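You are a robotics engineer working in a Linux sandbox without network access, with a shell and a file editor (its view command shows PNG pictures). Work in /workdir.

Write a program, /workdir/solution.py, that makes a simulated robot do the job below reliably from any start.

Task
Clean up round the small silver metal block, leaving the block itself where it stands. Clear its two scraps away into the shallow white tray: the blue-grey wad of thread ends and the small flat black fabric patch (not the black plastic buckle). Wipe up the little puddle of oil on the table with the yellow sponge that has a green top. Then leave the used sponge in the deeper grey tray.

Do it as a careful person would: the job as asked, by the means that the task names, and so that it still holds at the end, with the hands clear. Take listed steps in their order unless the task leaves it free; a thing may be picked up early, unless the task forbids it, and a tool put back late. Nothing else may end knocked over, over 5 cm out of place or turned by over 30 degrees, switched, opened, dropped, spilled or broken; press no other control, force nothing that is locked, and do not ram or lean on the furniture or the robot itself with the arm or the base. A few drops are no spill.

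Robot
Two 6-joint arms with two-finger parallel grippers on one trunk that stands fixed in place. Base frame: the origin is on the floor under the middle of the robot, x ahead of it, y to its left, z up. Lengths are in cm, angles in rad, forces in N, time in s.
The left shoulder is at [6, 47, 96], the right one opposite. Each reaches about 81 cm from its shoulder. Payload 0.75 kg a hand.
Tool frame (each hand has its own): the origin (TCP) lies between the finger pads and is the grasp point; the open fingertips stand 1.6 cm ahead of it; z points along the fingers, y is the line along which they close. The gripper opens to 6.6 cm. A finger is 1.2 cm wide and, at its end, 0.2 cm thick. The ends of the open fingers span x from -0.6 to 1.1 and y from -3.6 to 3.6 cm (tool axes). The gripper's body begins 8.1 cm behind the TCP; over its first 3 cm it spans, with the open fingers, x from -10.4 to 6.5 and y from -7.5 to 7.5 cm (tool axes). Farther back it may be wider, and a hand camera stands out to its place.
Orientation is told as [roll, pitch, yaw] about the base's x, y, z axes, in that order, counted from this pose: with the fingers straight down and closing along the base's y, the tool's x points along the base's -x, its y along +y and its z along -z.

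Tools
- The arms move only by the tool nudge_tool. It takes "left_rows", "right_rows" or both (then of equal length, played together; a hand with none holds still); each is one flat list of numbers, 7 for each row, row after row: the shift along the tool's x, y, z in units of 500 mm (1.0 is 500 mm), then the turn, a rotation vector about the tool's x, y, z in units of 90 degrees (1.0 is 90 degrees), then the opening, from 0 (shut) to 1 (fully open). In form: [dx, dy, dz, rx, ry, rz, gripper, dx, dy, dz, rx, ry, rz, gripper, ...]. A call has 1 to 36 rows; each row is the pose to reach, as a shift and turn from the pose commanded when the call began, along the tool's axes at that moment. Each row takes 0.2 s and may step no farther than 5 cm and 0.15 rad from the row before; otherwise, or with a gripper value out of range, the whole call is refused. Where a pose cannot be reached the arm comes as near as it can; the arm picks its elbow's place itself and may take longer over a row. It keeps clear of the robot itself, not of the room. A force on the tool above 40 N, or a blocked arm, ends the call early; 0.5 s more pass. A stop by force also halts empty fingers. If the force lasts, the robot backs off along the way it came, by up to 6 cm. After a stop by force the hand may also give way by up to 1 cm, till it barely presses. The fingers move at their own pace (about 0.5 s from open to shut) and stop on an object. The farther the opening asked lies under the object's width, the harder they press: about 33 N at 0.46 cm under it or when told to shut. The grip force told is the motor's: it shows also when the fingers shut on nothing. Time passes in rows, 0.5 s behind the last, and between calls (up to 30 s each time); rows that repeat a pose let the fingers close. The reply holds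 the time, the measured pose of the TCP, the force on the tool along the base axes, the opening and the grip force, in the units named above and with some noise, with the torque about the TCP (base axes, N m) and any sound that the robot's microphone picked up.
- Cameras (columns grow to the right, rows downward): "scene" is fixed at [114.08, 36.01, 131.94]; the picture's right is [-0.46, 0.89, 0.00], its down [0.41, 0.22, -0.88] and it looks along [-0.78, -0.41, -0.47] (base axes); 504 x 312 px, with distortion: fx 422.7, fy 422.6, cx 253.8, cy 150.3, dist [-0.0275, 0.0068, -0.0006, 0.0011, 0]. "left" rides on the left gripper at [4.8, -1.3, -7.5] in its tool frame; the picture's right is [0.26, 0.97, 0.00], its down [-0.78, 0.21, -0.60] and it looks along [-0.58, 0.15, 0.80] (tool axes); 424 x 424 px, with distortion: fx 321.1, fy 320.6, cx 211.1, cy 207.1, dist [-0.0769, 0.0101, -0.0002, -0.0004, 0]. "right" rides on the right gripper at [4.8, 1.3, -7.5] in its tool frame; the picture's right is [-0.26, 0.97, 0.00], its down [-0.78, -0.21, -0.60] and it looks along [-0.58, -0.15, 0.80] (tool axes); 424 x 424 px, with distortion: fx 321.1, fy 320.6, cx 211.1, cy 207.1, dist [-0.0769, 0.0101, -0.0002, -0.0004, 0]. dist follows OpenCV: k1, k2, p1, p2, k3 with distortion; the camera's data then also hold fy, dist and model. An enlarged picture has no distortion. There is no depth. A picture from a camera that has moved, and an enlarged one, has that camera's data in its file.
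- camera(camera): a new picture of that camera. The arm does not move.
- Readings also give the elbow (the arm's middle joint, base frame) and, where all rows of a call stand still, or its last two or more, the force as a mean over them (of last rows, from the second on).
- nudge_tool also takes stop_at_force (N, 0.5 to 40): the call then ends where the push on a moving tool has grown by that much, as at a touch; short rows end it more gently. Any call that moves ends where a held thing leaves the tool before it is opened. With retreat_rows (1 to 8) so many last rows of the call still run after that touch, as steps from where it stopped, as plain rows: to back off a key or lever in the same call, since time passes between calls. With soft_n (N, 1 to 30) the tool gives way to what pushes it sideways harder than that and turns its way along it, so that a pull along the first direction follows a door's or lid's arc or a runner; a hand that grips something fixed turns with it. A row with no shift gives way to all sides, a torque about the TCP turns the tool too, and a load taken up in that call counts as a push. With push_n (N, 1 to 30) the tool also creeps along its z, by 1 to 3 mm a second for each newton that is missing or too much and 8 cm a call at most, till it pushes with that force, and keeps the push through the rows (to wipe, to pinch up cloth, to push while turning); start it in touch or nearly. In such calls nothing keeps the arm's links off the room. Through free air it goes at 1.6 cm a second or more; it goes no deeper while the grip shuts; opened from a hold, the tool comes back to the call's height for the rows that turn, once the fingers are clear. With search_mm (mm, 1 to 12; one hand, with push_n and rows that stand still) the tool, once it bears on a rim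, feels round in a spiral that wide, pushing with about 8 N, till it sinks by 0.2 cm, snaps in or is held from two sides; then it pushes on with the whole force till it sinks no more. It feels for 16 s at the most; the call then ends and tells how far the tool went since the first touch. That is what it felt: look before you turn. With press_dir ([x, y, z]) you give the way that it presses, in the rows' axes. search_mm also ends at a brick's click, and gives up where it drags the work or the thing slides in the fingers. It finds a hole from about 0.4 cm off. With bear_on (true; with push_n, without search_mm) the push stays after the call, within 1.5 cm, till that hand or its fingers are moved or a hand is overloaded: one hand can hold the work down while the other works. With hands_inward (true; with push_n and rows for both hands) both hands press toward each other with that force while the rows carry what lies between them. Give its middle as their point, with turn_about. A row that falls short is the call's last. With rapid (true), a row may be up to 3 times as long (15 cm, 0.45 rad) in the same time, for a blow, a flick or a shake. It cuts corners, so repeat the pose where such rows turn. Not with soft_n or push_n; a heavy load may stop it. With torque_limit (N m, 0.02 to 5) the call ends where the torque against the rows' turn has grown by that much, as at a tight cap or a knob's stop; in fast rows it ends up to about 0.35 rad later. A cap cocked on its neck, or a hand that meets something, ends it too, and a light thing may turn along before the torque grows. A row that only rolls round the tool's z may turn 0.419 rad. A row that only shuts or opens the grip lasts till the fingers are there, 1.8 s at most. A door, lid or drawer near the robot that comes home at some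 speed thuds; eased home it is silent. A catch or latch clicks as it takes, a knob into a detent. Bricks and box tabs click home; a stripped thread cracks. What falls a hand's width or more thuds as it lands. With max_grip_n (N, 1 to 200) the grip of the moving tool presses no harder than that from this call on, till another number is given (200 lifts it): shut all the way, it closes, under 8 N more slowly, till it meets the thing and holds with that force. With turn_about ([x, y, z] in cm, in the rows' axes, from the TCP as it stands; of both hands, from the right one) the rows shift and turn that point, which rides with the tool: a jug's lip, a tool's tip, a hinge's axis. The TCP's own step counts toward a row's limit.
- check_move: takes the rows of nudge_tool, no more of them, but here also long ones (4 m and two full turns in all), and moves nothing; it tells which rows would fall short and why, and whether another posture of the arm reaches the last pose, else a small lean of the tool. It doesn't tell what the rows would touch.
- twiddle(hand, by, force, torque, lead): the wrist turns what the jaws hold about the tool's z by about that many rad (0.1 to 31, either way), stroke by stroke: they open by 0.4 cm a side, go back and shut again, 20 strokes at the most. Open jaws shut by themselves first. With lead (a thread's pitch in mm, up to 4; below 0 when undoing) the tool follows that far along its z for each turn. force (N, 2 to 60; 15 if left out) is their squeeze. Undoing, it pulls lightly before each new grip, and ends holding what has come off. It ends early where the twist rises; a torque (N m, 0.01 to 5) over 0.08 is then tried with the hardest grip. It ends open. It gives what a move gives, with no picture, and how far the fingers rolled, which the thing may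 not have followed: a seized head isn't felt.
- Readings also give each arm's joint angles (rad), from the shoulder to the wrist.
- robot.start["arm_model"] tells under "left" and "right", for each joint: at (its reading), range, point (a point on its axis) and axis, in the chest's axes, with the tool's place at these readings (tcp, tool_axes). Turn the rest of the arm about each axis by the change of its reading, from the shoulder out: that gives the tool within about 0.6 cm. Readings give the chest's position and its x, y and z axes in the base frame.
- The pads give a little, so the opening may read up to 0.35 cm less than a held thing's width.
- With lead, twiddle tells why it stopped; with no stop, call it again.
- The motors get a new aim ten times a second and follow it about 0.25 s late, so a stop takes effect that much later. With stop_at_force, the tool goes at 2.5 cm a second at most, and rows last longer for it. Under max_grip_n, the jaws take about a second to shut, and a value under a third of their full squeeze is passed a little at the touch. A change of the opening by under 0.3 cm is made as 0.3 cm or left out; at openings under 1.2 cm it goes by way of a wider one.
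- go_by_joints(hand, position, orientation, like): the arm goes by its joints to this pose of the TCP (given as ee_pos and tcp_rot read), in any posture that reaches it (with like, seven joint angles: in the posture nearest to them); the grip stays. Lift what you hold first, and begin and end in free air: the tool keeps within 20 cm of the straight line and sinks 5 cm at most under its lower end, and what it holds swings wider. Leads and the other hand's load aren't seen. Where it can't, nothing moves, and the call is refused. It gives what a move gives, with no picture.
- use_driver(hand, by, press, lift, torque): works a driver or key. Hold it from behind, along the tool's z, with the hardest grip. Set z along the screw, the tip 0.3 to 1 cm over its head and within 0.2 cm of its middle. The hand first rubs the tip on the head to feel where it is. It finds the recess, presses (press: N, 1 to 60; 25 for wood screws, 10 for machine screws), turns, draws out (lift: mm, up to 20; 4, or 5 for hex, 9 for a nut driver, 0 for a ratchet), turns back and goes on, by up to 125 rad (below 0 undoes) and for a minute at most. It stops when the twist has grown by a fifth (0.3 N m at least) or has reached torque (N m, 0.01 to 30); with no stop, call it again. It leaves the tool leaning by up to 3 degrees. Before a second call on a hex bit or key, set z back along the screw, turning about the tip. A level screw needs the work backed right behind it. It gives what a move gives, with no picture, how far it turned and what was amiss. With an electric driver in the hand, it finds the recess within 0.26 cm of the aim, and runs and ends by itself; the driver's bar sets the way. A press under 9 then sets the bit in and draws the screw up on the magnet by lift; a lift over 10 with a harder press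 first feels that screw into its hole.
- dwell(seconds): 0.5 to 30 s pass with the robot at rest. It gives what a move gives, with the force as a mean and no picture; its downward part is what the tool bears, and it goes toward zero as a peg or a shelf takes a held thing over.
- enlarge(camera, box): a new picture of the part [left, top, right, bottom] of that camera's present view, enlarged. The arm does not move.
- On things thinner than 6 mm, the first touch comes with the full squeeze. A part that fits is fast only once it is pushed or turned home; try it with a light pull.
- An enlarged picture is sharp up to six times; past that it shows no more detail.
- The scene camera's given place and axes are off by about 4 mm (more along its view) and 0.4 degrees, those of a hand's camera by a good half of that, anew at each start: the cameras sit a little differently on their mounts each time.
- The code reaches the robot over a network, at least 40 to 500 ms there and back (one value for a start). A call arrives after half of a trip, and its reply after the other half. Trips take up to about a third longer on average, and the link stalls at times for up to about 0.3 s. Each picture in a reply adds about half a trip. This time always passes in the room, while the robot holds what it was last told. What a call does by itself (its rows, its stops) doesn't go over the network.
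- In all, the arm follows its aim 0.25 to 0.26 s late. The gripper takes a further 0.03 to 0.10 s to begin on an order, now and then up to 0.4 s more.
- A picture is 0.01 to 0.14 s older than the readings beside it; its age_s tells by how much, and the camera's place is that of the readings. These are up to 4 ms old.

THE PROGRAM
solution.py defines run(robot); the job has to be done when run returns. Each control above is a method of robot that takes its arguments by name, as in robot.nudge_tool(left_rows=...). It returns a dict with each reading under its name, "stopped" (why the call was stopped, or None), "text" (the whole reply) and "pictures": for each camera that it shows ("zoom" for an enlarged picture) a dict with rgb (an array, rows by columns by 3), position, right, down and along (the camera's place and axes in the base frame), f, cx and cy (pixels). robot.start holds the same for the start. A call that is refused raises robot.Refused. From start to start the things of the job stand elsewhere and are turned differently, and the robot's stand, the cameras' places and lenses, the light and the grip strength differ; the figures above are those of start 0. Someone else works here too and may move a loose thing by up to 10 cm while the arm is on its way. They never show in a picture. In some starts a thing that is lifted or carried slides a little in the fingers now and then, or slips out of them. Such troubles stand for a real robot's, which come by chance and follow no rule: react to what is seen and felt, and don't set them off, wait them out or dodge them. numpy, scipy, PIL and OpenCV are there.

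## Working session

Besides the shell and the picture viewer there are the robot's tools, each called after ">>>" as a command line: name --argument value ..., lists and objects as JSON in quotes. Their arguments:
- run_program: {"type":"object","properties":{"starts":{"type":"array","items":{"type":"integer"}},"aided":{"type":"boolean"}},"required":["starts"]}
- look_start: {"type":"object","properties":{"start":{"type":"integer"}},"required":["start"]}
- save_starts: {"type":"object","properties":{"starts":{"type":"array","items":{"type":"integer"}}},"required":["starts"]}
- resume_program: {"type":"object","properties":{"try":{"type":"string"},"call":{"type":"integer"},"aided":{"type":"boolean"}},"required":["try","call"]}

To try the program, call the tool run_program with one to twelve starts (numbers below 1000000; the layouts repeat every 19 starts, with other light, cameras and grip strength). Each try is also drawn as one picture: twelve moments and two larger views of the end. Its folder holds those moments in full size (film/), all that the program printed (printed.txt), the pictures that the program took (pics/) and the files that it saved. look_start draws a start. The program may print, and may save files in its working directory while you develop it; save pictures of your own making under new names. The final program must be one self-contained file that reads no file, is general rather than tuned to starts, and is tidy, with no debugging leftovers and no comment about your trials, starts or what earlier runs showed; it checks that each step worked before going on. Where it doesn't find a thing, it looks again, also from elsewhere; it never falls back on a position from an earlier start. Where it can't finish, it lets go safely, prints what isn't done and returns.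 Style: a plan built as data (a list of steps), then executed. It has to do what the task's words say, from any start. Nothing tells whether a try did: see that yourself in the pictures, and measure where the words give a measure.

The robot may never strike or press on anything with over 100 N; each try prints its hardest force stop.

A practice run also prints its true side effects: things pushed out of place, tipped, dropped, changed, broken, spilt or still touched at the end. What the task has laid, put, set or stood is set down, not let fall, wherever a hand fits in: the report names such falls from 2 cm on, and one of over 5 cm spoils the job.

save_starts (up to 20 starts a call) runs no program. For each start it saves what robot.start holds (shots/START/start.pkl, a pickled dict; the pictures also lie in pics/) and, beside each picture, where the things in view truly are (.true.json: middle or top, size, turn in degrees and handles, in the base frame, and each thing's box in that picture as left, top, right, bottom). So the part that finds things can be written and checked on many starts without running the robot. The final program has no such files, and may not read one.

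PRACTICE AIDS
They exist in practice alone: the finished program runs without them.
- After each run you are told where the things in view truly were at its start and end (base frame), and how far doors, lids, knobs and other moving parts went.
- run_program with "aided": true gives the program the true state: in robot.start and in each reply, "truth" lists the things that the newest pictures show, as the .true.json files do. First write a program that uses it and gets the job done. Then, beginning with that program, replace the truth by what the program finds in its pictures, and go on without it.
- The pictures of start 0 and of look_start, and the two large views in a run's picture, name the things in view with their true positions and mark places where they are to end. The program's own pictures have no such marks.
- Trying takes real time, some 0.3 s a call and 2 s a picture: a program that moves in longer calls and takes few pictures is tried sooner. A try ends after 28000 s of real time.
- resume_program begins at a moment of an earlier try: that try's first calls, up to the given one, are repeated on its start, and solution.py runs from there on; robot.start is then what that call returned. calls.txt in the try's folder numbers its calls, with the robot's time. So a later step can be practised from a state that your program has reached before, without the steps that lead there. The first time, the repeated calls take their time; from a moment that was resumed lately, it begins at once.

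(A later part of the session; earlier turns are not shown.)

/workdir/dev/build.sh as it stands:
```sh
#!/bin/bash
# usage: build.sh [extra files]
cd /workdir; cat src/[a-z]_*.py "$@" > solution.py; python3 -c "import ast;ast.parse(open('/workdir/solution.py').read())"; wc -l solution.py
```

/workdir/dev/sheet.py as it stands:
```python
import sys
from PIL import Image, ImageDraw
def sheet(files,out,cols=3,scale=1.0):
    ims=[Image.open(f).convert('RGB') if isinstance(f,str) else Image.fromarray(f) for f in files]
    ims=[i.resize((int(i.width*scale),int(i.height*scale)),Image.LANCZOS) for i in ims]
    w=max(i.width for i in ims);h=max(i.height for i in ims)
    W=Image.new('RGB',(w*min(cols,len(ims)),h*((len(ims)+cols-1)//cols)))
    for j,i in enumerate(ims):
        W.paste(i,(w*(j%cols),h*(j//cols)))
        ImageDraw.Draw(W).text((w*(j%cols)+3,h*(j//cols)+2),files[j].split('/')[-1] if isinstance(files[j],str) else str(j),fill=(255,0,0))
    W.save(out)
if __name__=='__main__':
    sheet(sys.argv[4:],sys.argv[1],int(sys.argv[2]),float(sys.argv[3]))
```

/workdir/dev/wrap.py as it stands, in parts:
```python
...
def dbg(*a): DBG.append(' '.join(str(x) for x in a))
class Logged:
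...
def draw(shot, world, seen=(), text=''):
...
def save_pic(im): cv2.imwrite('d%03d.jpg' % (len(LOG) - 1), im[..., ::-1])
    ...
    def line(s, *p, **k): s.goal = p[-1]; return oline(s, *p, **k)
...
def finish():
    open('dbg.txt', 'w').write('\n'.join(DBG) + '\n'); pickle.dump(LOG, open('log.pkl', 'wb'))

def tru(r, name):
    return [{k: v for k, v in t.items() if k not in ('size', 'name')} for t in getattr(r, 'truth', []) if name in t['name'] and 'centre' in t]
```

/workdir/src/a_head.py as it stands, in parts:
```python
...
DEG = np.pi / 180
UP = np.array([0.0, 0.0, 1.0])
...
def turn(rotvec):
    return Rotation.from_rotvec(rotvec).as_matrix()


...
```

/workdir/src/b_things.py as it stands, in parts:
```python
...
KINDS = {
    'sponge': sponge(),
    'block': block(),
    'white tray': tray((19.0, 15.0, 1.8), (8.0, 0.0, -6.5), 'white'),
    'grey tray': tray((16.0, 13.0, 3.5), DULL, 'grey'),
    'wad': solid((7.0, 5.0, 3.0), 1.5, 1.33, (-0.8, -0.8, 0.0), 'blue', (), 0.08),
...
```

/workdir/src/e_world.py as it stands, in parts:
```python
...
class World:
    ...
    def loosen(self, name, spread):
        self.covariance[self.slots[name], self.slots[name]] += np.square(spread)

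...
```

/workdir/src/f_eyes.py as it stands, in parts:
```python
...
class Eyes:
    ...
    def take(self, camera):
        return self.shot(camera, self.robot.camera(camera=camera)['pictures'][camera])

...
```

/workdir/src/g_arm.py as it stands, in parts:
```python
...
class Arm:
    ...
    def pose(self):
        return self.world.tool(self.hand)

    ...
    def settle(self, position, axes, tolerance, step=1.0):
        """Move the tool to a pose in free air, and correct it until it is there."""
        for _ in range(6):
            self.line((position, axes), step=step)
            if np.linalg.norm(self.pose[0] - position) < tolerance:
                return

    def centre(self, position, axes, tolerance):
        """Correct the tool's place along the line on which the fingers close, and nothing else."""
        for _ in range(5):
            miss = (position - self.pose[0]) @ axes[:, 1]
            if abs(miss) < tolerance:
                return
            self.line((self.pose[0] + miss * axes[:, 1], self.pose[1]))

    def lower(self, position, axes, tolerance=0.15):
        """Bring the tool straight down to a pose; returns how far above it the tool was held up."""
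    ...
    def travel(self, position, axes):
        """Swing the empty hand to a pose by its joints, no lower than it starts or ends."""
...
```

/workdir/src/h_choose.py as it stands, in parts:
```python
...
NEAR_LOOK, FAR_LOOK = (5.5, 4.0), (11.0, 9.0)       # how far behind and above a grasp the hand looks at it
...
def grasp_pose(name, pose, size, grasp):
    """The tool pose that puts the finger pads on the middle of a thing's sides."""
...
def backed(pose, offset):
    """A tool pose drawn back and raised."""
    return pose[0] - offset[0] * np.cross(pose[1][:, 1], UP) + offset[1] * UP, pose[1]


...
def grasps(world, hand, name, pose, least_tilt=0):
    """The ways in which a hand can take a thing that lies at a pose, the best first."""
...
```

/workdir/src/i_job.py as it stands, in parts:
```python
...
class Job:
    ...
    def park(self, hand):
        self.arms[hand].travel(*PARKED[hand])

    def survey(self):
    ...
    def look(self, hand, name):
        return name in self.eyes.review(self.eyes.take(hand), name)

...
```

View /tmp/s.png

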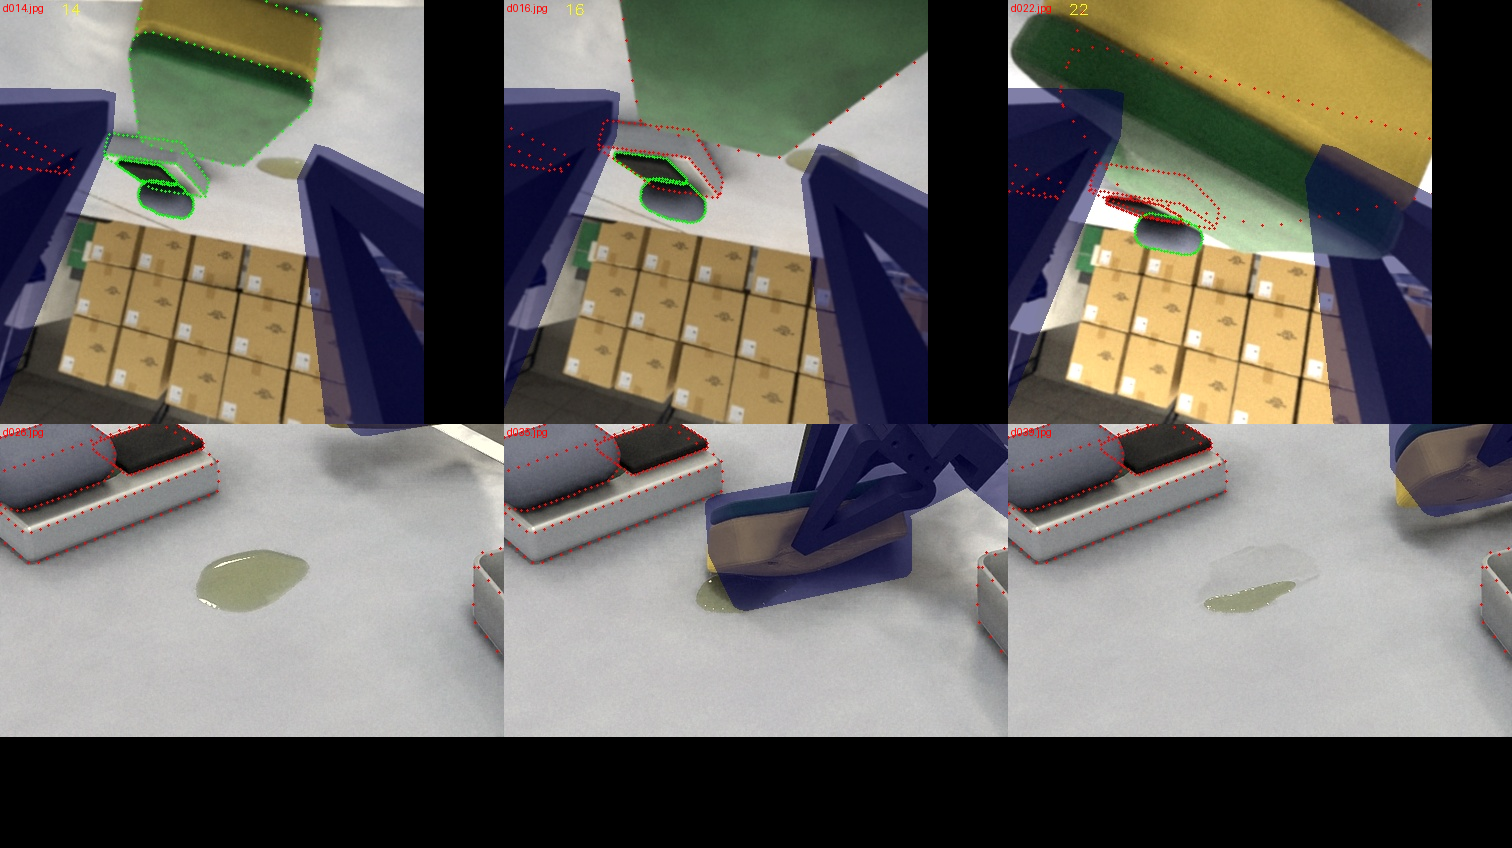

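```bash
cd /workdir; cat > dev/x3.py <<'EOF'
def run(robot):
    import traceback
    r = Logged(robot); j = Job(r); w = j.world; e = j.eyes
    try:
        j.survey(); j.park('right')
        name = 'sponge'; size = KINDS[name].size
        g = grasps(w, 'left', 'sponge', w['sponge'], 45)[0]; a = j.arms['left']; dbg('GRASP', g)
        target = lambda: grasp_pose(name, w[name], size, g)
        a.travel(*backed(target(), FAR_LOOK)); j.look('left', name)
        def report(tag):
            s = e.take('left'); save_pic(draw(s, w, (), tag)); t = tru(r, 'sponge')
            print(len(LOG) - 1, tag, [(x['centre'], x['top_z']) for x in t])
        def again():
            a.settle(*backed(target(), NEAR_LOOK), 0.5, step=2.0); w.loosen(name, [.5, .5, 0, .05]); j.look('left', name); j.look('left', name)
        for bias in (-0.3, 0.3, -0.15, 0.15, 0.0):
            again()
            a.settle(*backed(target(), (0, 2.7)), 0.4)
            position, axes = target(); p = position + bias * axes[:, 1]
            a.centre(p, axes, 0.05); errs = [(a.pose[0] - position) @ axes[:, 1]]
            a.line((p + 1.7 * UP, axes), step=0.5, touching=True); errs.append((a.pose[0] - position) @ axes[:, 1])
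            a.lower(p, axes); errs.append((a.pose[0] - position) @ axes[:, 1])
            report(f'straight {bias} {np.array(errs)}')
            a.line(backed(a.pose, (0, 3.5)), step=1.0)
        for s, bias in ((1, 0), (-1, 0), (1, .15), (-1, .15), (1, -.15), (-1, -.15)):
            again()
            position, axes = target(); along = np.cross(axes[:, 1], UP); tip = np.array([0.9, -s * 3.3, 1.72])
            position = position + bias * axes[:, 1]
            def at(depth, push, roll):
                point = position + axes @ tip + s * push * axes[:, 1]; point[2] = w[name][2] + size[2] - depth
                rolled = turn(s * roll * DEG * along) @ axes
                return point - rolled @ tip, rolled
            def state():
                p, R = a.pose; q = p + R @ tip; return [w[name][2] + size[2] - q[2], s * (q - position - axes @ tip) @ axes[:, 1]]
            a.settle(*at(-0.9, -0.4, 12), 0.4); st = [state()]
            a.lower(*at(0.7, -0.4, 12)); st.append(state())
            a.line(at(0.7, 0.2, 12), step=0.3); st.append(state())
            a.line(at(1.0, 0.7, 0), step=0.2); st.append(state())
            a.lower(*at(2.2, 0.7, 0)); st.append(state())
            report(f'rolled {s} {bias} {np.array(st).ravel()}')
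            a.line(backed(a.pose, (0, 3.5)), step=1.0)
    except Exception:
        dbg(traceback.format_exc()); print(traceback.format_exc()[-600:])
    finally:
        finish()
EOF
dev/build.sh dev/wrap.py dev/x3.py
```

```text
1149 solution.py
```

>>> run_program --starts '[2]' --aided true

```text
start 2: the program ran to its end; ended at 124 s after 112 calls; force stops 0; side effects: none; picture: runs/008_start2/film.png
truly, at the start (base frame, cm): wad of thread ends middle [64.8, -9.0, 83.7], turned 0.0 degrees; drip tray top [60.4, -32.1, 80.3], turned 8.0 degrees; hook patch middle [58.5, -9.0, 82.5], turned 0.0 degrees; sponge middle [45.4, -0.8, 81.6]; empty grey tray top [50.0, 22.6, 80.3], turned 162.0 degrees; empty grey tray middle [50.0, 22.6, 81.7], turned 162.0 degrees; silica gel cassette middle [62.0, -9.0, 81.1], turned 0.0 degrees; drip tray middle [60.4, -32.1, 80.9], turned 8.0 degrees
truly, at the end (base frame, cm): wad of thread ends middle [64.8, -9.0, 83.7], turned 0.0 degrees; drip tray top [60.4, -32.1, 80.3], turned 8.0 degrees; hook patch middle [58.5, -9.0, 82.5], turned 0.0 degrees; sponge middle [43.0, 1.2, 81.6]; empty grey tray top [50.0, 22.6, 80.3], turned 162.0 degrees; empty grey tray middle [50.0, 22.6, 81.7], turned 162.0 degrees; silica gel cassette middle [62.0, -9.0, 81.1], turned 0.0 degrees; buckle middle [76.0, 12.0, 80.5], turned 0.0 degrees; drip tray middle [60.4, -32.1, 80.9], turned 8.0 degrees; first tote near latch middle [42.1, -7.4, 44.4], turned to -0.0 degrees (shut 0.0, open 75.0)
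truly, parts that move: first tote near latch turns from 0 (shut) to 75 (open) degrees: -0 at the start, -0 to -0 on the way, -0 at the end
22 straight -0.3 [-0.33 -0.28 -0.21] [([45.5, -0.6, 82.0], 84.3)]
38 straight 0.3 [0.34 0.42 0.01] [([45.1, -1.7, 82.1], 84.8)]
49 straight -0.15 [-0.16 -0.23 -0.2 ] [([45.1, -1.3, 81.6], 83.2)]
59 straight 0.15 [ 0.17  0.03 -0.04] [([45.1, -1.5, 81.9], 84.2)]
70 straight 0.0 [-0.01  0.1   0.18] [([45.4, -0.9, 81.6], 83.2)]
83 rolled 1 0 [-0.96 -0.4   0.83 -0.24  1.26  0.08  1.02  0.74  2.17  0.7 ] [([45.7, 0.0, 81.6], 83.2)]
95 rolled -1 0 [-1.2  -0.52  0.87 -0.37  0.69  0.23  0.82  0.82  2.02  0.55] [([42.7, 0.8, 81.9], 84.0)]
108 rolled 1 0.15 [-1.19 -0.42  0.71 -0.34  1.08  0.18  1.05  0.67  2.11  0.78] [([42.7, 1.0, 81.6], 83.2)]
line 1139, in run
    a.settle(*at(-0.9, -0.4, 12), 0.4); st = [state()]
    ~~~~~~~~^^^^^^^^^^^^^^^^^^^^^^^^^^
  File "solution.py", line 809, in settle
    self.line((position, axes), step=step)
    ~~~~~~~~~^^^^^^^^^^^^^^^^^^^^^^^^^^^^^
  File "solution.py", line 1098, in line
    def line(s, *p, **k): s.goal = p[-1]; return oline(s, *p, **k)
                                                 ~~~~~^^^^^^^^^^^^
  File "solution.py", line 803, in line
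    raise Trouble(f'the {self.hand} arm cannot follow a straight way there')
<run_path>.Trouble: the left arm cannot follow a straight way there
```

```bash
cd /workdir; R=runs/008_start2; python3 dev/sheet.py /tmp/s.png 4 0.9 $R/d022.jpg $R/d038.jpg $R/d049.jpg $R/d059.jpg $R/d070.jpg $R/d083.jpg $R/d095.jpg $R/d108.jpg; sed -n 10,200p $R/dbg.txt | cut -c1-170
```

```text
GRASP Grasp(cost=np.float64(0.0828675915197454), hand='left', turn=3.141592653589793, tilt=0.7853981633974483)
9 t15 l 14 [35.12  3.83 91.58]    F [6.6, -17.5, -5.2] w 6.61 0.1 st 0.00  
10 look left block 0.29/0.61/0.6 x9 | wad 0.62/1.00/1.0 x7 | patch 0.57/0.79/0.9 x3 | spong 0.77/0.99/0.9 x1 rel change [-0.41 -1.22  0.07]
11 t17 l 5 [40.3   1.32 87.14] err [ 0.02 -0.22  0.24] 0.6 F [-8.8, 14.3, 4.7] w 6.61 0.1 st 0.19  
12 look left block 0.30/0.65/0.5 x2 | wad 0.57/1.00/1.0 x6 | patch 0.58/0.78/1.0 x1 | spong 0.77/0.99/0.8 x1 rel change [-0.12 -0.07  0.11]
13 look left block 0.28/0.65/0.5 x2 | wad 0.61/1.00/1.0 x4 | patch 0.59/0.78/1.0 x1 | spong 0.83/0.99/0.8 x0 rel change [-0.    0.01  0.01]
14 t19 l 7 [45.32 -0.59 85.85] err [-0.03 -0.12  0.25] 0.5 F [-10.3, 17.6, 2.5] w 6.61 0.0 st 0.19  
15 t20 l 2 [45.36 -0.71 85.78] err [ 0.1   0.05 -0.07] 0.3 F [-9.5, 17.6, 3.0] w 6.61 0.0 st 0.17  
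16 t21 l 2 [45.36 -0.68 85.76] err [ 0.04  0.11 -0.01] 0.2 F [-8.2, 18.1, 3.3] w 6.61 0.1 st 0.16  
17 t22 l 2 [45.38 -0.84 85.74] err [ 0.05 -0.06 -0.02] 0.2 F [-9.2, 18.0, 3.3] w 6.61 0.1 st 0.14  
18 t24 l 4 [45.31 -0.75 84.71] err [ 0.06 -0.    0.11] 0.4 F [1.5, -2.9, 5.4] w 6.61 0.0 st 0.16  
19 t25 l 4 [45.21 -0.56 83.59] err [-0.03  0.19  0.08] 0.6 F [-0.8, 3.5, 5.9] w 6.61 0.0 st 0.20  
20 t26 l 3 [45.44 -0.67 83.14] err [0.19 0.08 0.25] 0.7 F [-8.4, 17.3, 6.8] w 6.61 0.0 st 0.22  
21 t27 l 2 [45.35 -0.7  83.04] err [0.1  0.06 0.14] 0.4 F [1.9, -4.2, 7.1] w 6.61 0.1 st 0.22  
23 t29 l 5 [45.34 -0.5  86.01] err [-0.01  0.19 -0.53] 0.8 F [-0.2, 1.3, -9.2] w 6.61 0.1 st 0.09  
24 t30 l 4 [40.17  1.29 86.99] err [-0.03 -0.15  0.09] 0.3 F [9.1, -18.3, -6.7] w 6.61 0.0 st 0.15  
25 look left wad 0.61/1.00/1.0 x3 | patch 0.57/0.78/1.0 x1 | spong 0.71/0.96/0.8 x1 rel change [-0.12 -0.55  0.01]
26 look left wad 0.60/1.00/1.0 x2 | patch 0.58/0.78/1.0 x1 | spong 0.82/0.97/0.8 x0 rel change [0. 0. 0.]
27 t33 l 7 [45.11 -1.   86.03] err [-0.02 -0.09  0.44] 0.4 F [-10.9, 18.2, 3.6] w 6.61 0.0 st 0.08  
28 t34 l 2 [45.16 -0.96 85.62] err [ 0.03 -0.05  0.02] 0.4 F [-10.1, 16.9, 3.1] w 6.61 0.0 st 0.08  
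29 t35 l 2 [45.38 -0.88 85.6 ] err [ 0.11 -0.24 -0.02] 0.1 F [8.7, -18.9, -5.1] w 6.61 0.0 st 0.09  
30 t36 l 2 [45.3  -0.58 85.23] err [-0.14  0.12 -0.37] 0.3 F [10.7, -20.5, -5.9] w 6.61 0.0 st 0.10  
31 t37 l 2 [45.36 -0.59 85.29] err [0.08 0.05 0.07] 0.1 F [2.1, -4.5, -6.9] w 6.61 0.0 st 0.10  
32 t38 l 2 [45.37 -0.62 85.36] err [0.04 0.04 0.07] 0.1 F [2.5, -4.4, -6.5] w 6.61 0.1 st 0.10  
33 t39 l 2 [45.38 -0.63 85.41] err [0.03 0.04 0.05] 0.0 F [2.9, -5.2, -7.8] w 6.61 0.0 st 0.10  
34 t40 l 3 [45.14 -0.47 84.63] err [-0.09  0.15  0.04] 0.4 F [3.1, -3.2, 6.3] w 6.61 0.0 st 0.13  
35 t41 l 4 [45.15 -0.6  83.59] err [-0.08  0.03  0.16] 0.2 F [-7.0, 11.7, 8.6] w 6.61 0.1 st 0.18  
36 t43 l 3 [45.18 -0.86 83.16] err [-0.04 -0.24  0.27] 0.5 F [-8.0, 13.1, 9.8] w 6.61 0.1 st 0.18  
37 t44 l 2 [45.05 -0.87 82.9 ] err [-0.18 -0.25  0.01] 0.6 F [1.6, -6.8, 8.1] w 6.61 0.1 st 0.21  
39 t46 l 6 [44.96 -0.52 85.46] err [-0.09  0.36 -0.94] 1.1 F [-1.0, 1.8, -9.1] w 6.61 0.1 st 0.10  
40 t47 l 4 [40.    0.86 87.02] err [ 0.08 -0.    0.12] 0.3 F [8.7, -17.7, -6.1] w 6.61 0.0 st 0.05  
41 look left wad 0.59/1.00/1.0 x3 | patch 0.55/0.77/1.0 x1 | spong 0.67/0.97/0.8 x2 rel change [-0.01 -0.08  0.01]
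42 look left wad 0.61/1.00/1.0 x2 | patch 0.57/0.77/1.0 x1 | spong 0.82/0.97/0.8 x0 rel change [ 0. -0. -0.]
43 t49 l 7 [45.04 -0.81 86.03] err [0.01 0.11 0.44] 0.4 F [-10.3, 16.3, 4.0] w 6.61 0.0 st 0.22  
44 t50 l 2 [45.09 -0.91 85.57] err [ 0.06  0.01 -0.03] 0.2 F [-9.8, 15.7, 5.1] w 6.61 0.1 st 0.23  
45 t51 l 2 [45.03 -1.09 85.52] err [ 0.01 -0.01 -0.05] 0.2 F [-8.7, 16.6, 4.3] w 6.61 0.1 st 0.22  
46 t52 l 3 [45.05 -1.17 84.59] err [ 0.07 -0.12 -0.01] 0.3 F [2.1, -4.2, 5.9] w 6.61 0.1 st 0.26  
47 t54 l 4 [44.98 -0.98 83.3 ] err [ 0.    0.08 -0.09] 0.3 F [1.7, -3.5, 5.5] w 6.61 0.1 st 0.30  
48 t55 l 2 [44.97 -1.11 82.87] err [-0.01 -0.05 -0.03] 0.3 F [-9.7, 17.0, 4.7] w 6.61 0.1 st 0.31  
50 t57 l 5 [44.87 -1.14 85.81] err [-0.1  -0.03 -0.56] 0.6 F [-1.3, 1.2, -9.0] w 6.61 0.1 st 0.22  
51 t58 l 4 [40.07  1.18 86.89] err [ 0.13  0.02 -0.  ] 0.4 F [9.5, -16.8, -7.0] w 6.61 0.0 st 0.21  
52 look left block 0.27/0.69/0.6 x1 | wad 0.63/1.00/1.0 x2 | patch 0.60/0.78/1.0 x1 | spong 0.80/0.97/0.8 x0 rel change [ 0.05 -0.12  0.01]
53 look left block 0.28/0.65/0.6 x1 | wad 0.62/1.00/1.0 x2 | patch 0.59/0.78/1.0 x1 | spong 0.82/0.97/0.8 x0 rel change [ 0.   -0.01  0.  ]
54 t60 l 7 [45.07 -0.78 85.94] err [0.   0.18 0.34] 0.8 F [-11.1, 16.2, 4.0] w 6.61 0.0 st 0.24  
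55 t62 l 4 [45.18 -0.97 84.8 ] err [ 0.05 -0.15  0.21] 0.4 F [-7.1, 11.1, 5.8] w 6.61 0.1 st 0.29  
56 t63 l 4 [45.2  -0.98 83.97] err [ 0.08 -0.16  0.37] 0.4 F [0.9, -3.3, 6.7] w 6.61 0.0 st 0.31  
57 t65 l 4 [45.05 -1.02 83.1 ] err [-0.08 -0.2   0.21] 0.6 F [1.6, -5.2, 7.3] w 6.61 0.0 st 0.36  
58 t66 l 2 [45.05 -0.99 82.92] err [-0.08 -0.17  0.02] 0.6 F [1.3, -2.1, 6.8] w 6.61 0.1 st 0.36  
60 t68 l 6 [45.2  -0.89 85.88] err [ 0.15  0.1  -0.53] 0.7 F [0.5, 1.7, -9.9] w 6.61 0.0 st 0.23  
61 t69 l 4 [40.22  1.08 87.39] err [ 0.23 -0.08  0.49] 0.6 F [10.0, -16.9, -7.6] w 6.61 0.1 st 0.26  
62 t70 l 2 [40.    1.23 87.05] err [0.01 0.06 0.16] 0.5 F [-0.1, 0.5, 4.4] w 6.61 0.1 st 0.23  
63 look left block 0.30/0.68/0.6 x1 | wad 0.65/0.99/1.0 x1 | patch 0.59/0.77/1.0 x1 | spong 0.77/0.99/0.8 x0 rel change [0.14 0.08 0.02]
64 look left block 0.31/0.66/0.6 x1 | wad 0.62/1.00/1.0 x2 | patch 0.59/0.78/1.0 x1 | spong 0.83/0.99/0.8 x0 rel change [ 0.   -0.    0.01]
65 t72 l 7 [45.   -0.92 85.62] err [-0.16 -0.1   0.02] 0.4 F [-10.6, 16.0, 4.8] w 6.61 0.1 st 0.31  
66 t73 l 2 [45.12 -0.93 85.67] err [ 0.06 -0.15  0.06] 0.1 F [7.1, -14.8, -4.9] w 6.61 0.0 st 0.30  
67 t74 l 2 [45.14 -0.82 85.61] err [-0.03  0.   -0.06] 0.2 F [8.6, -16.5, -4.0] w 6.61 0.0 st 0.30  
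68 t76 l 4 [45.04 -0.65 84.2 ] err [-0.13  0.17 -0.4 ] 0.7 F [-1.9, 1.0, 5.4] w 6.61 0.1 st 0.34  
69 t77 l 4 [45.16 -0.63 82.74] err [-0.    0.2  -0.26] 0.6 F [-2.3, 2.0, 4.4] w 6.61 0.0 st 0.37  
71 t79 l 5 [45.09 -0.63 85.6 ] err [-0.07 -0.   -0.64] 0.8 F [-0.7, 1.6, -10.4] w 6.61 0.1 st 0.26  
72 t80 l 4 [40.48  1.51 87.02] err [0.35 0.11 0.12] 0.5 F [9.1, -17.3, -5.8] w 6.61 0.1 st 0.30  
73 look left block 0.24/0.68/0.6 | wad 0.67/1.00/1.0 x1 | patch 0.60/0.78/1.0 x0 | spong 0.75/1.00/0.8 x1 rel change [ 0.15  0.31 -0.02]
74 look left block 0.28/0.68/0.6 x1 | wad 0.62/1.00/1.0 x1 | patch 0.60/0.78/1.0 x0 | spong 0.83/1.00/0.8 x0 rel change [ 0.   -0.01  0.  ]
75 t83 l 7 [44.76 -1.28 86.95] err [-0.17 -0.02  0.36] 0.8 F [-9.4, 19.3, 3.4] w 6.61 0.1 st 0.00  
76 t84 l 2 [45.01 -1.31 86.66] err [ 0.08 -0.05  0.07] 0.2 F [-9.2, 18.2, 2.8] w 6.61 0.1 st 0.00  
77 t85 l 4 [45.09 -1.24 85.59] err [0.16 0.02 0.13] 0.6 F [0.7, -1.1, 5.6] w 6.61 0.0 st 0.00  
78 t86 l 3 [45.02 -1.14 84.87] err [ 0.09  0.12 -0.12] 0.6 F [1.2, -0.9, 4.9] w 6.61 0.0 st 0.00  
79 t88 l 3 [45.02 -0.79 84.46] err [-0.16 -0.08 -0.53] 0.8 F [10.6, -21.7, -7.0] w 6.61 0.0 st 0.00  
80 t90 l 7 [45.5   0.22 84.04] err [-0.07  0.06 -0.01] 0.4 F [8.7, -17.0, -6.7] w 6.61 0.0 st 0.42  
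81 t91 l 4 [45.59  0.21 83.15] err [0.02 0.06 0.3 ] 0.5 F [-2.2, 0.3, 6.3] w 6.61 0.1 st 0.47  
82 t92 l 2 [45.68  0.12 82.86] err [ 0.1  -0.04  0.02] 0.6 F [-7.8, 10.9, 5.8] w 6.61 0.0 st 0.50  
84 t94 l 5 [45.68 -0.01 86.48] err [ 0.01 -0.13  0.12] 0.7 F [3.2, -4.1, -9.3] w 6.61 0.1 st 0.42  
85 t95 l 4 [40.46  1.97 86.79] err [ 0.18  0.18 -0.11] 0.4 F [9.9, -15.7, -7.7] w 6.61 0.1 st 0.35  
86 look left wad 0.63/0.99/1.0 x1 | patch 0.48/0.77/1.0 x21 | spong 0.07 rel change [ 0.13 -0.08  0.22]
87 look left wad 0.64/0.98/1.0 x1 | patch 0.46/0.73/1.0 x27 | spong 0.08 rel change [0.04 0.03 0.19]
88 t98 l 7 [45.67  0.34 86.87] err [-0.05  0.15  0.29] 0.4 F [-10.0, 13.6, 3.6] w 6.61 0.0 st 0.79  
89 t99 l 4 [45.82  0.06 85.77] err [ 0.1  -0.14  0.09] 0.3 F [1.4, -3.5, 5.9] w 6.61 0.1 st 0.86  
90 t100 l 3 [45.7   0.17 84.81] err [-0.02 -0.02 -0.17] 0.3 F [-3.1, 3.7, 4.6] w 6.61 0.0 st 0.90  
91 t101 l 3 [45.59 -0.43 85.01] err [ 0.12 -0.07  0.03] 0.4 F [-7.9, 15.9, 5.5] w 6.61 0.0 st 0.86  
92 t104 l 8 [45.2  -1.4  84.23] err [ 0.12 -0.18  0.2 ] 0.5 F [-8.3, 17.1, 4.1] w 6.61 0.0 st 0.33  
93 t105 l 4 [45.15 -1.3  83.34] err [ 0.07 -0.07  0.3 ] 0.5 F [1.0, 0.6, 6.1] w 6.61 0.2 st 0.36  
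94 t106 l 3 [45.19 -1.14 82.98] err [0.11 0.09 0.14] 0.8 F [3.5, -3.2, 8.1] w 6.61 0.0 st 0.35  
96 t108 l 5 [45.02 -1.14 85.79] err [-0.17  0.   -0.68] 0.8 F [0.0, 2.0, -9.2] w 6.61 0.1 st 0.24  
97 t109 l 4 [40.4   1.66 87.05] err [ 0.04 -0.02  0.15] 0.5 F [7.8, -18.0, -6.8] w 6.61 0.1 st 0.29  
98 look left block 0.36/0.75/0.8 x3 | wad 0.55/1.00/1.0 x2 | patch 0.60/0.78/1.0 x2 | spong 0.29/1.00/0.4 x29 rel change [-3.15  0.81 -0.25]
99 look left block 0.39/0.75/0.8 x2 | wad 0.62/1.00/1.0 x2 | patch 0.61/0.78/1.0 x1 | spong 0.62/1.00/0.4 x1 rel change [-0.    0.   -0.01]
100 t111 l 5 [41.85 -0.47 86.99] err [-0.11 -0.2   0.41] 0.5 F [-8.9, 16.6, 2.8] w 6.61 0.2 st 0.29  
101 t112 l 2 [42.07 -0.37 86.85] err [ 0.11 -0.1   0.27] 0.6 F [-3.4, 7.2, 3.6] w 6.61 0.1 st 0.29  
102 t114 l 4 [42.01 -0.11 85.52] err [ 0.05  0.16 -0.13] 0.3 F [1.4, -2.5, 5.1] w 6.61 0.0 st 0.31  
103 t115 l 3 [41.99 -0.22 84.96] err [ 0.03  0.05 -0.02] 0.3 F [-5.4, 9.6, 4.9] w 6.61 0.1 st 0.33  
104 t116 l 3 [42.26  0.21 84.62] err [-0.05 -0.   -0.36] 0.5 F [7.2, -16.9, -7.6] w 6.61 0.1 st 0.35  
105 t118 l 7 [42.73  1.06 83.98] err [-0.13  0.06 -0.05] 0.2 F [8.4, -17.5, -9.1] w 6.61 0.0 st 0.90  
106 t119 l 4 [42.92  1.03 83.24] err [0.06 0.03 0.41] 0.3 F [-7.9, 9.6, 7.1] w 6.61 0.0 st 0.94  
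107 t120 l 2 [43.02  0.99 82.91] err [ 0.16 -0.01  0.08] 0.4 F [-4.0, 4.5, 6.3] w 6.61 0.1 st 0.96  
109 t122 l 5 [42.89  0.96 86.37] err [-0.13 -0.03 -0.04] 0.6 F [2.9, -1.4, -7.2] w 6.61 0.0 st 0.87  
110 t124 l 4 [38.06  3.54 86.91] err [0.18 0.05 0.02] 0.3 F [9.7, -13.9, -8.9] w 6.61 0.1 st 0.84  
111 look left block 0.41/0.73/0.7 x1 | wad 0.67/0.96/1.0 x1 | patch 0.62/0.79/1.0 x1 | spong 0.77/1.00/0.9 x8 rel change [0.81 1.06 0.  ]
112 look left block 0.36/0.80/0.7 x2 | wad 0.67/0.97/1.0 x1 | patch 0.62/0.79/1.0 x1 | spong 0.85/1.00/0.9 x0 rel change [ 0.01 -0.   -0.  ]
Traceback (most recent call last):
  File "solution.py", line 1139, in run
    a.settle(*at(-0.9, -0.4, 12), 0.4); st = [state()]
    ~~~~~~~~^^^^^^^^^^^^^^^^^^^^^^^^^^
  File "solution.py", line 809, in settle
    self.line((position, axes), step=step)
    ~~~~~~~~~^^^^^^^^^^^^^^^^^^^^^^^^^^^^^
  File "solution.py", line 1098, in line
    def line(s, *p, **k): s.goal = p[-1]; return oline(s, *p, **k)
                                                 ~~~~~^^^^^^^^^^^^
  File "solution.py", line 803, in line
    raise Trouble(f'the {self.hand} arm cannot follow a straight way there')
<run_path>.Trouble: the left arm cannot follow a straight way there
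```

View /tmp/s.png

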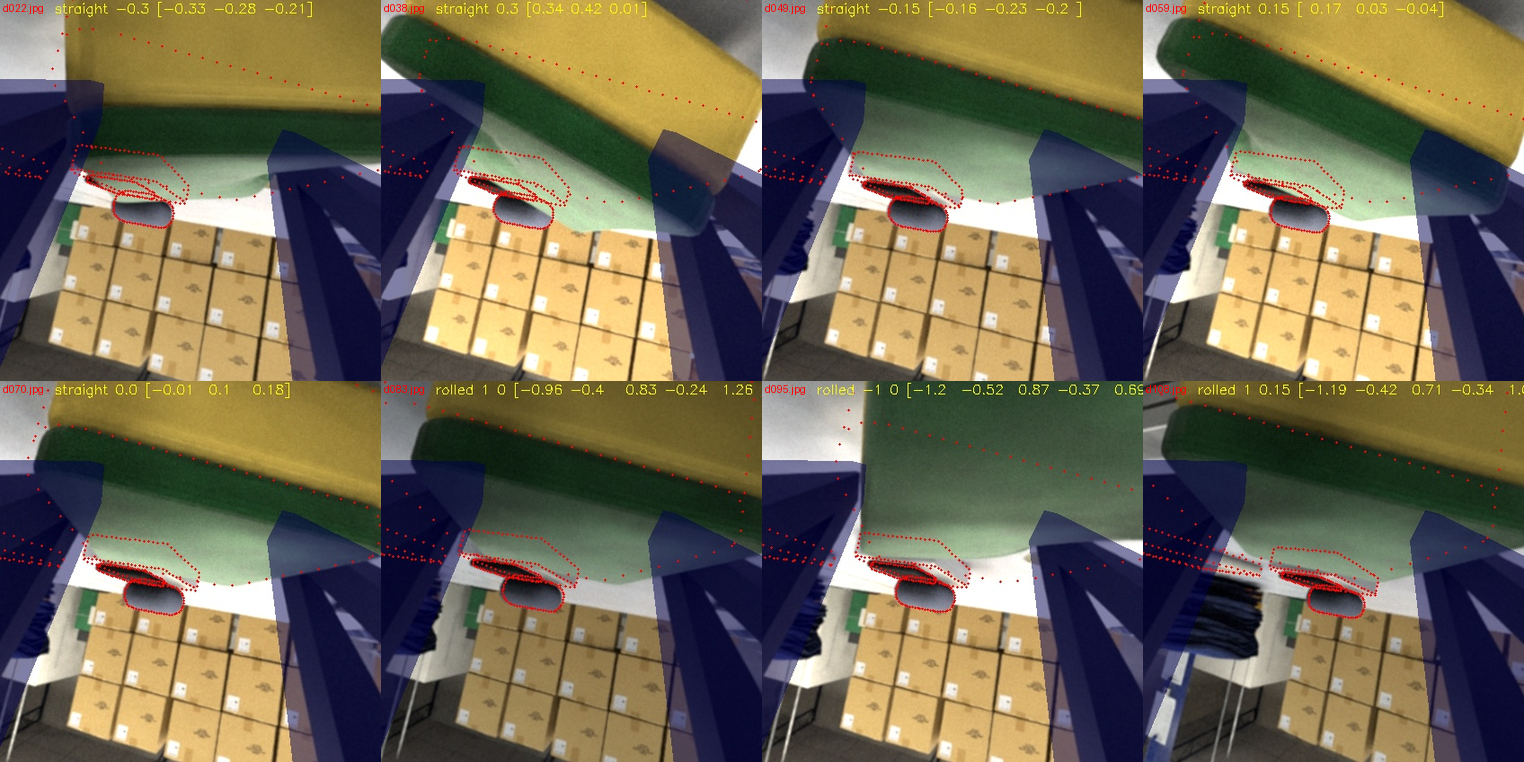

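```bash
cd /workdir; R=runs/008_start2; python3 dev/sheet.py /tmp/s.png 4 0.8 $R/d086.jpg $R/d087.jpg $R/d098.jpg $R/d111.jpg; python3 - <<'EOF'
import pickle
L=pickle.load(open('/workdir/runs/008_start2/log.pkl','rb'))
for i,(n,kw,o) in enumerate(L):
    if i>=80:
        t=[(x.get('centre'),x.get('top_z')) for x in o.get('truth',[]) if 'sponge' in x['name']]
        print(i,n,list(o.get('pictures',{})),t, [k for k in o if 'sound' in k or 'heard' in k])
print(L[84][2]['text'])
EOF
```

```text
80 nudge_tool [] [([45.6, -0.1, 81.7], 83.3)] []
81 nudge_tool [] [([45.7, 0.0, 81.6], 83.2)] []
82 nudge_tool [] [([45.7, 0.0, 81.6], 83.2)] []
83 camera ['left'] [([45.7, 0.0, 81.6], 83.2)] []
84 nudge_tool [] [([45.4, -0.1, 83.3], 85.7)] []
85 nudge_tool [] [([40.2, 2.0, 83.6], 85.9)] []
86 camera ['left'] [([40.1, 2.0, 83.6], 85.9)] []
87 camera ['left'] [([40.2, 2.0, 83.6], 85.9)] []
88 nudge_tool [] [([43.2, 1.0, 81.6], 83.2)] []
89 nudge_tool [] [([43.2, 1.0, 81.6], 83.2)] []
90 nudge_tool [] [([43.2, 0.9, 81.6], 83.2)] []
91 nudge_tool [] [([42.9, 0.8, 81.6], 83.2)] []
92 nudge_tool [] [([42.6, 0.6, 81.6], 83.2)] []
93 nudge_tool [] [([42.7, 0.7, 81.7], 83.5)] []
94 nudge_tool [] [([42.7, 0.8, 81.9], 84.0)] []
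95 camera ['left'] [([42.7, 0.8, 81.9], 84.0)] []
96 nudge_tool [] [([42.2, 0.1, 81.6], 83.2)] []
97 nudge_tool [] [([42.2, 0.2, 81.6], 83.2)] []
98 camera ['left'] [([42.2, 0.2, 81.6], 83.2)] []
99 camera ['left'] [([42.2, 0.2, 81.6], 83.2)] []
100 nudge_tool [] [([42.2, 0.2, 81.6], 83.2)] []
101 nudge_tool [] [([42.2, 0.2, 81.6], 83.2)] []
102 nudge_tool [] [([42.2, 0.2, 81.6], 83.2)] []
103 nudge_tool [] [([42.2, 0.2, 81.6], 83.2)] []
104 nudge_tool [] [([42.4, 0.4, 81.6], 83.2)] []
105 nudge_tool [] [([42.6, 0.9, 81.6], 83.2)] []
106 nudge_tool [] [([42.7, 1.0, 81.6], 83.2)] []
107 nudge_tool [] [([42.7, 1.0, 81.6], 83.2)] []
108 camera ['left'] [([42.7, 1.0, 81.6], 83.2)] []
109 nudge_tool [] [([42.4, 1.3, 83.0], 85.2)] []
110 nudge_tool [] [([43.0, 1.2, 81.6], 83.2)] []
111 camera ['left'] [([43.0, 1.2, 81.6], 83.2)] []
112 camera ['left'] [([43.0, 1.2, 81.6], 83.2)] []
time_s: 93.7
left_ee_pos: [45.09, -1.48, 86.87]
left_tcp_rot: [0.011, -0.829, -0.484]
left_wrist_force: [3.2, -4.1, -9.3]
left_ft_torque: [-0.24, -0.04, -0.31]
left_grip_width: 6.61
left_gripper_force: 0.1
left_joint angles: [1.016, 0.677, 0.0, 1.429, -0.974, 0.482, 1.297]
left_elbow: [18.3, 27.11, 115.7]
right_ee_pos: [24.07, -30.39, 106.91]
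right_tcp_rot: [-0.049, 0.07, 0.81]
right_wrist_force: [-0.1, 1.7, -0.4]
right_ft_torque: [0.0, 0.0, -0.01]
right_grip_width: 6.61
right_gripper_force: 0.0
right_joint angles: [0.784, -0.33, 0.0, 1.883, -0.051, 1.658, -0.03]
right_elbow: [3.09, -49.9, 126.3]
left joints allow a turn about the tool's z of: [4.363, -1.745]
chest position: [0.01, 0.0, 95.99]
chest axes: [[1.0, 0.0, 0.0], [0.0, 1.0, 0.0], [0.0, 0.0, 1.0]]
```

View /tmp/s.png

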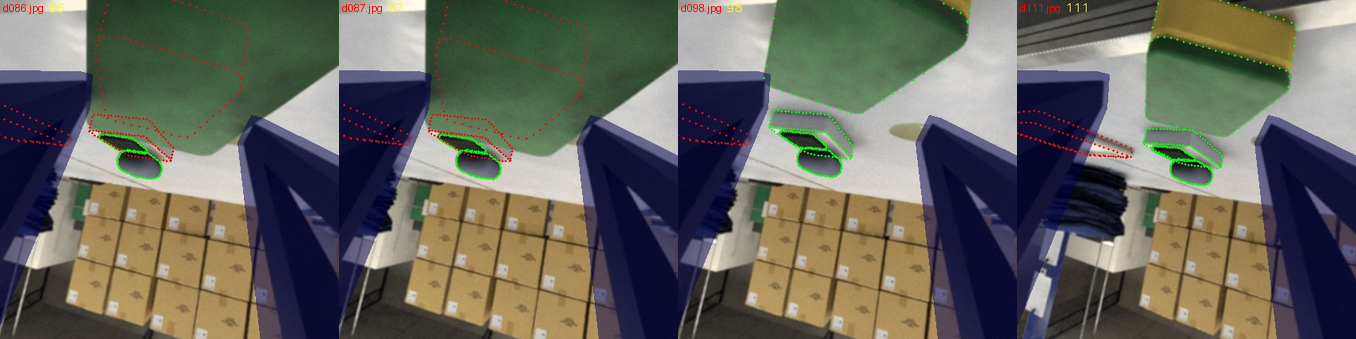

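```bash
cd /workdir; python3 - <<'EOF'
import pickle
L=pickle.load(open('/workdir/runs/008_start2/log.pkl','rb'))
for i in (21,23,24,37,39,40,48,50,51,58,60,61,69,71,72,82,84,85,86,88,94,96,107,109,110):
    n,kw,o=L[i]
    t=[(x.get('centre'),x.get('top_z'),x.get('corners')) for x in o.get('truth',[]) if 'sponge' in x['name']]
    print(i,n[:5],t)
print([x for x in L[84][2]['truth'] if 'sponge' in x['name']])
EOF
cat runs/008_start2/calls.txt | sed -n 84,92p | cut -c1-150; ls runs/008_start2/film; python3 dev/sheet.py /tmp/s.png 3 1.0 runs/008_start2/film/*0[789]*.png runs/008_start2/film/*1[01]*.png
```

```text
21 nudge [([45.5, -0.6, 82.0], 84.3, [[42.6, 3.9, 82.7], [40.2, -2.1, 81.5], [48.7, -5.1, 81.5], [50.7, 1.0, 82.7]])]
23 nudge [([45.2, -1.3, 81.6], 83.2, [[42.0, 3.1, 80.3], [40.0, -2.6, 81.7], [48.5, -5.6, 82.9], [50.4, 0.1, 80.3]])]
24 nudge [([45.2, -1.3, 81.6], 83.2, [[42.0, 3.1, 80.3], [40.0, -2.6, 81.7], [48.5, -5.6, 82.9], [50.4, 0.1, 80.3]])]
37 nudge [([45.1, -1.7, 82.1], 84.7, [[42.0, 2.9, 81.9], [39.9, -3.2, 82.6], [47.8, -6.3, 82.6], [50.5, -0.4, 82.2]])]
39 nudge [([45.1, -1.3, 81.6], 83.2, [[42.2, 3.2, 80.3], [39.8, -2.3, 80.3], [48.1, -5.8, 81.7], [50.4, -0.2, 80.3]])]
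40 nudge [([45.1, -1.3, 81.6], 83.2, [[42.2, 3.2, 80.3], [39.8, -2.3, 80.3], [48.1, -5.8, 81.7], [50.4, -0.2, 80.3]])]
48 nudge [([45.1, -1.3, 81.6], 83.2, [[42.2, 3.2, 80.3], [39.8, -2.3, 80.3], [48.1, -5.8, 82.9], [50.4, -0.3, 80.3]])]
50 nudge [([45.1, -1.3, 81.6], 83.2, [[42.2, 3.2, 80.3], [39.8, -2.3, 82.9], [48.1, -5.8, 81.7], [50.4, -0.3, 80.3]])]
51 nudge [([45.1, -1.3, 81.6], 83.2, [[42.2, 3.2, 80.3], [39.8, -2.3, 80.3], [48.1, -5.8, 81.7], [50.4, -0.3, 82.9]])]
58 nudge [([45.1, -1.5, 81.9], 84.2, [[42.3, 3.3, 81.3], [39.7, -2.6, 82.7], [47.6, -6.2, 82.7], [50.5, -0.5, 81.5]])]
60 nudge [([45.2, -1.1, 81.6], 83.2, [[42.4, 3.4, 80.3], [39.9, -2.0, 80.3], [48.1, -5.7, 80.3], [50.6, -0.3, 80.3]])]
61 nudge [([45.2, -1.1, 81.6], 83.2, [[42.4, 3.4, 80.3], [39.9, -2.0, 80.3], [48.1, -5.7, 82.9], [50.6, -0.3, 80.3]])]
69 nudge [([45.4, -0.9, 81.6], 83.2, [[42.5, 3.6, 80.3], [40.0, -1.8, 80.3], [48.2, -5.5, 81.7], [50.7, 0.0, 82.9]])]
71 nudge [([45.4, -0.8, 81.6], 83.2, [[42.6, 3.8, 80.3], [40.0, -1.6, 81.7], [48.1, -5.4, 82.9], [50.7, 0.0, 81.7]])]
72 nudge [([45.4, -0.8, 81.6], 83.2, [[42.6, 3.8, 80.3], [40.0, -1.6, 81.7], [48.1, -5.4, 82.9], [50.7, 0.0, 81.7]])]
82 nudge [([45.7, 0.0, 81.6], 83.2, [[42.8, 4.5, 80.3], [40.4, -1.0, 80.3], [48.6, -4.6, 82.9], [51.0, 0.9, 80.3]])]
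84 nudge [([45.4, -0.1, 83.3], 85.7, [[43.0, 4.9, 83.8], [39.9, -0.2, 83.9], [47.8, -5.0, 82.9], [50.9, 0.1, 82.7]])]
85 nudge [([40.2, 2.0, 83.6], 85.9, [[37.6, 6.9, 84.1], [34.6, 1.7, 84.0], [42.7, -2.9, 83.1], [45.7, 2.3, 83.1]])]
86 camer [([40.1, 2.0, 83.6], 85.9, [[37.6, 6.9, 84.1], [34.6, 1.7, 84.0], [42.7, -2.9, 83.1], [45.7, 2.3, 83.1]])]
88 nudge [([43.2, 1.0, 81.6], 83.2, [[40.3, 5.5, 80.3], [38.0, 0.0, 82.9], [46.2, -3.5, 81.7], [48.5, 2.0, 82.9]])]
94 nudge [([42.7, 0.8, 81.9], 84.0, [[40.8, 5.9, 82.8], [37.2, 0.7, 81.2], [44.7, -4.4, 81.1], [48.1, 1.2, 82.1]])]
96 nudge [([42.2, 0.1, 81.6], 83.2, [[40.4, 5.2, 80.3], [36.9, 0.4, 82.9], [44.1, -4.9, 82.9], [47.6, -0.1, 80.3]])]
107 nudge [([42.7, 1.0, 81.6], 83.2, [[40.7, 6.0, 80.3], [37.3, 1.0, 82.9], [44.8, -4.0, 80.3], [48.1, 1.0, 82.9]])]
109 nudge [([42.4, 1.3, 83.0], 85.2, [[41.1, 6.6, 83.9], [37.0, 2.3, 83.5], [43.8, -4.0, 82.1], [47.9, 0.4, 82.4]])]
110 nudge [([43.0, 1.2, 81.6], 83.2, [[41.1, 6.3, 80.3], [37.6, 1.4, 82.9], [45.0, -3.8, 81.7], [48.4, 1.1, 82.9]])]
[{'name': 'sponge', 'centre': [45.4, -0.1, 83.3], 'corners': [[43.0, 4.9, 83.8], [39.9, -0.2, 83.9], [47.8, -5.0, 82.9], [50.9, 0.1, 82.7]], 'top_z': 85.7}]
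84 93.7 s nudge_tool
85 95.1 s nudge_tool
86 95.2 s camera
87 95.4 s camera
88 97.5 s nudge_tool
89 98.9 s nudge_tool
90 100.1 s nudge_tool
91 101.3 s nudge_tool
92 103.5 s nudge_tool
00_0s.png
01_7s.png
02_20s.png
03_33s.png
04_46s.png
05_57s.png
06_68s.png
07_79s.png
08_91s.png
09_103s.png
10_116s.png
11_124s.png
```

```bash
cd /workdir; ls runs/006_start2/pics | tail -8; python3 dev/sheet.py /tmp/s.png 3 1.0 $(ls runs/006_start2/pics/*.png | tail -3) runs/007_start2/pics/030_left.png runs/007_start2/pics/042_zoom.png runs/007_start2/pics/044_zoom.png; ls runs/007_start2/film
```

```text
082_left.json
082_left.png
087_left.json
087_left.png
091_left.json
091_left.png
092_zoom.json
092_zoom.png
00_0s.png
01_5s.png
02_12s.png
03_24s.png
04_36s.png
05_49s.png
06_61s.png
07_72s.png
08_84s.png
09_96s.png
10_108s.png
11_118s.png
```

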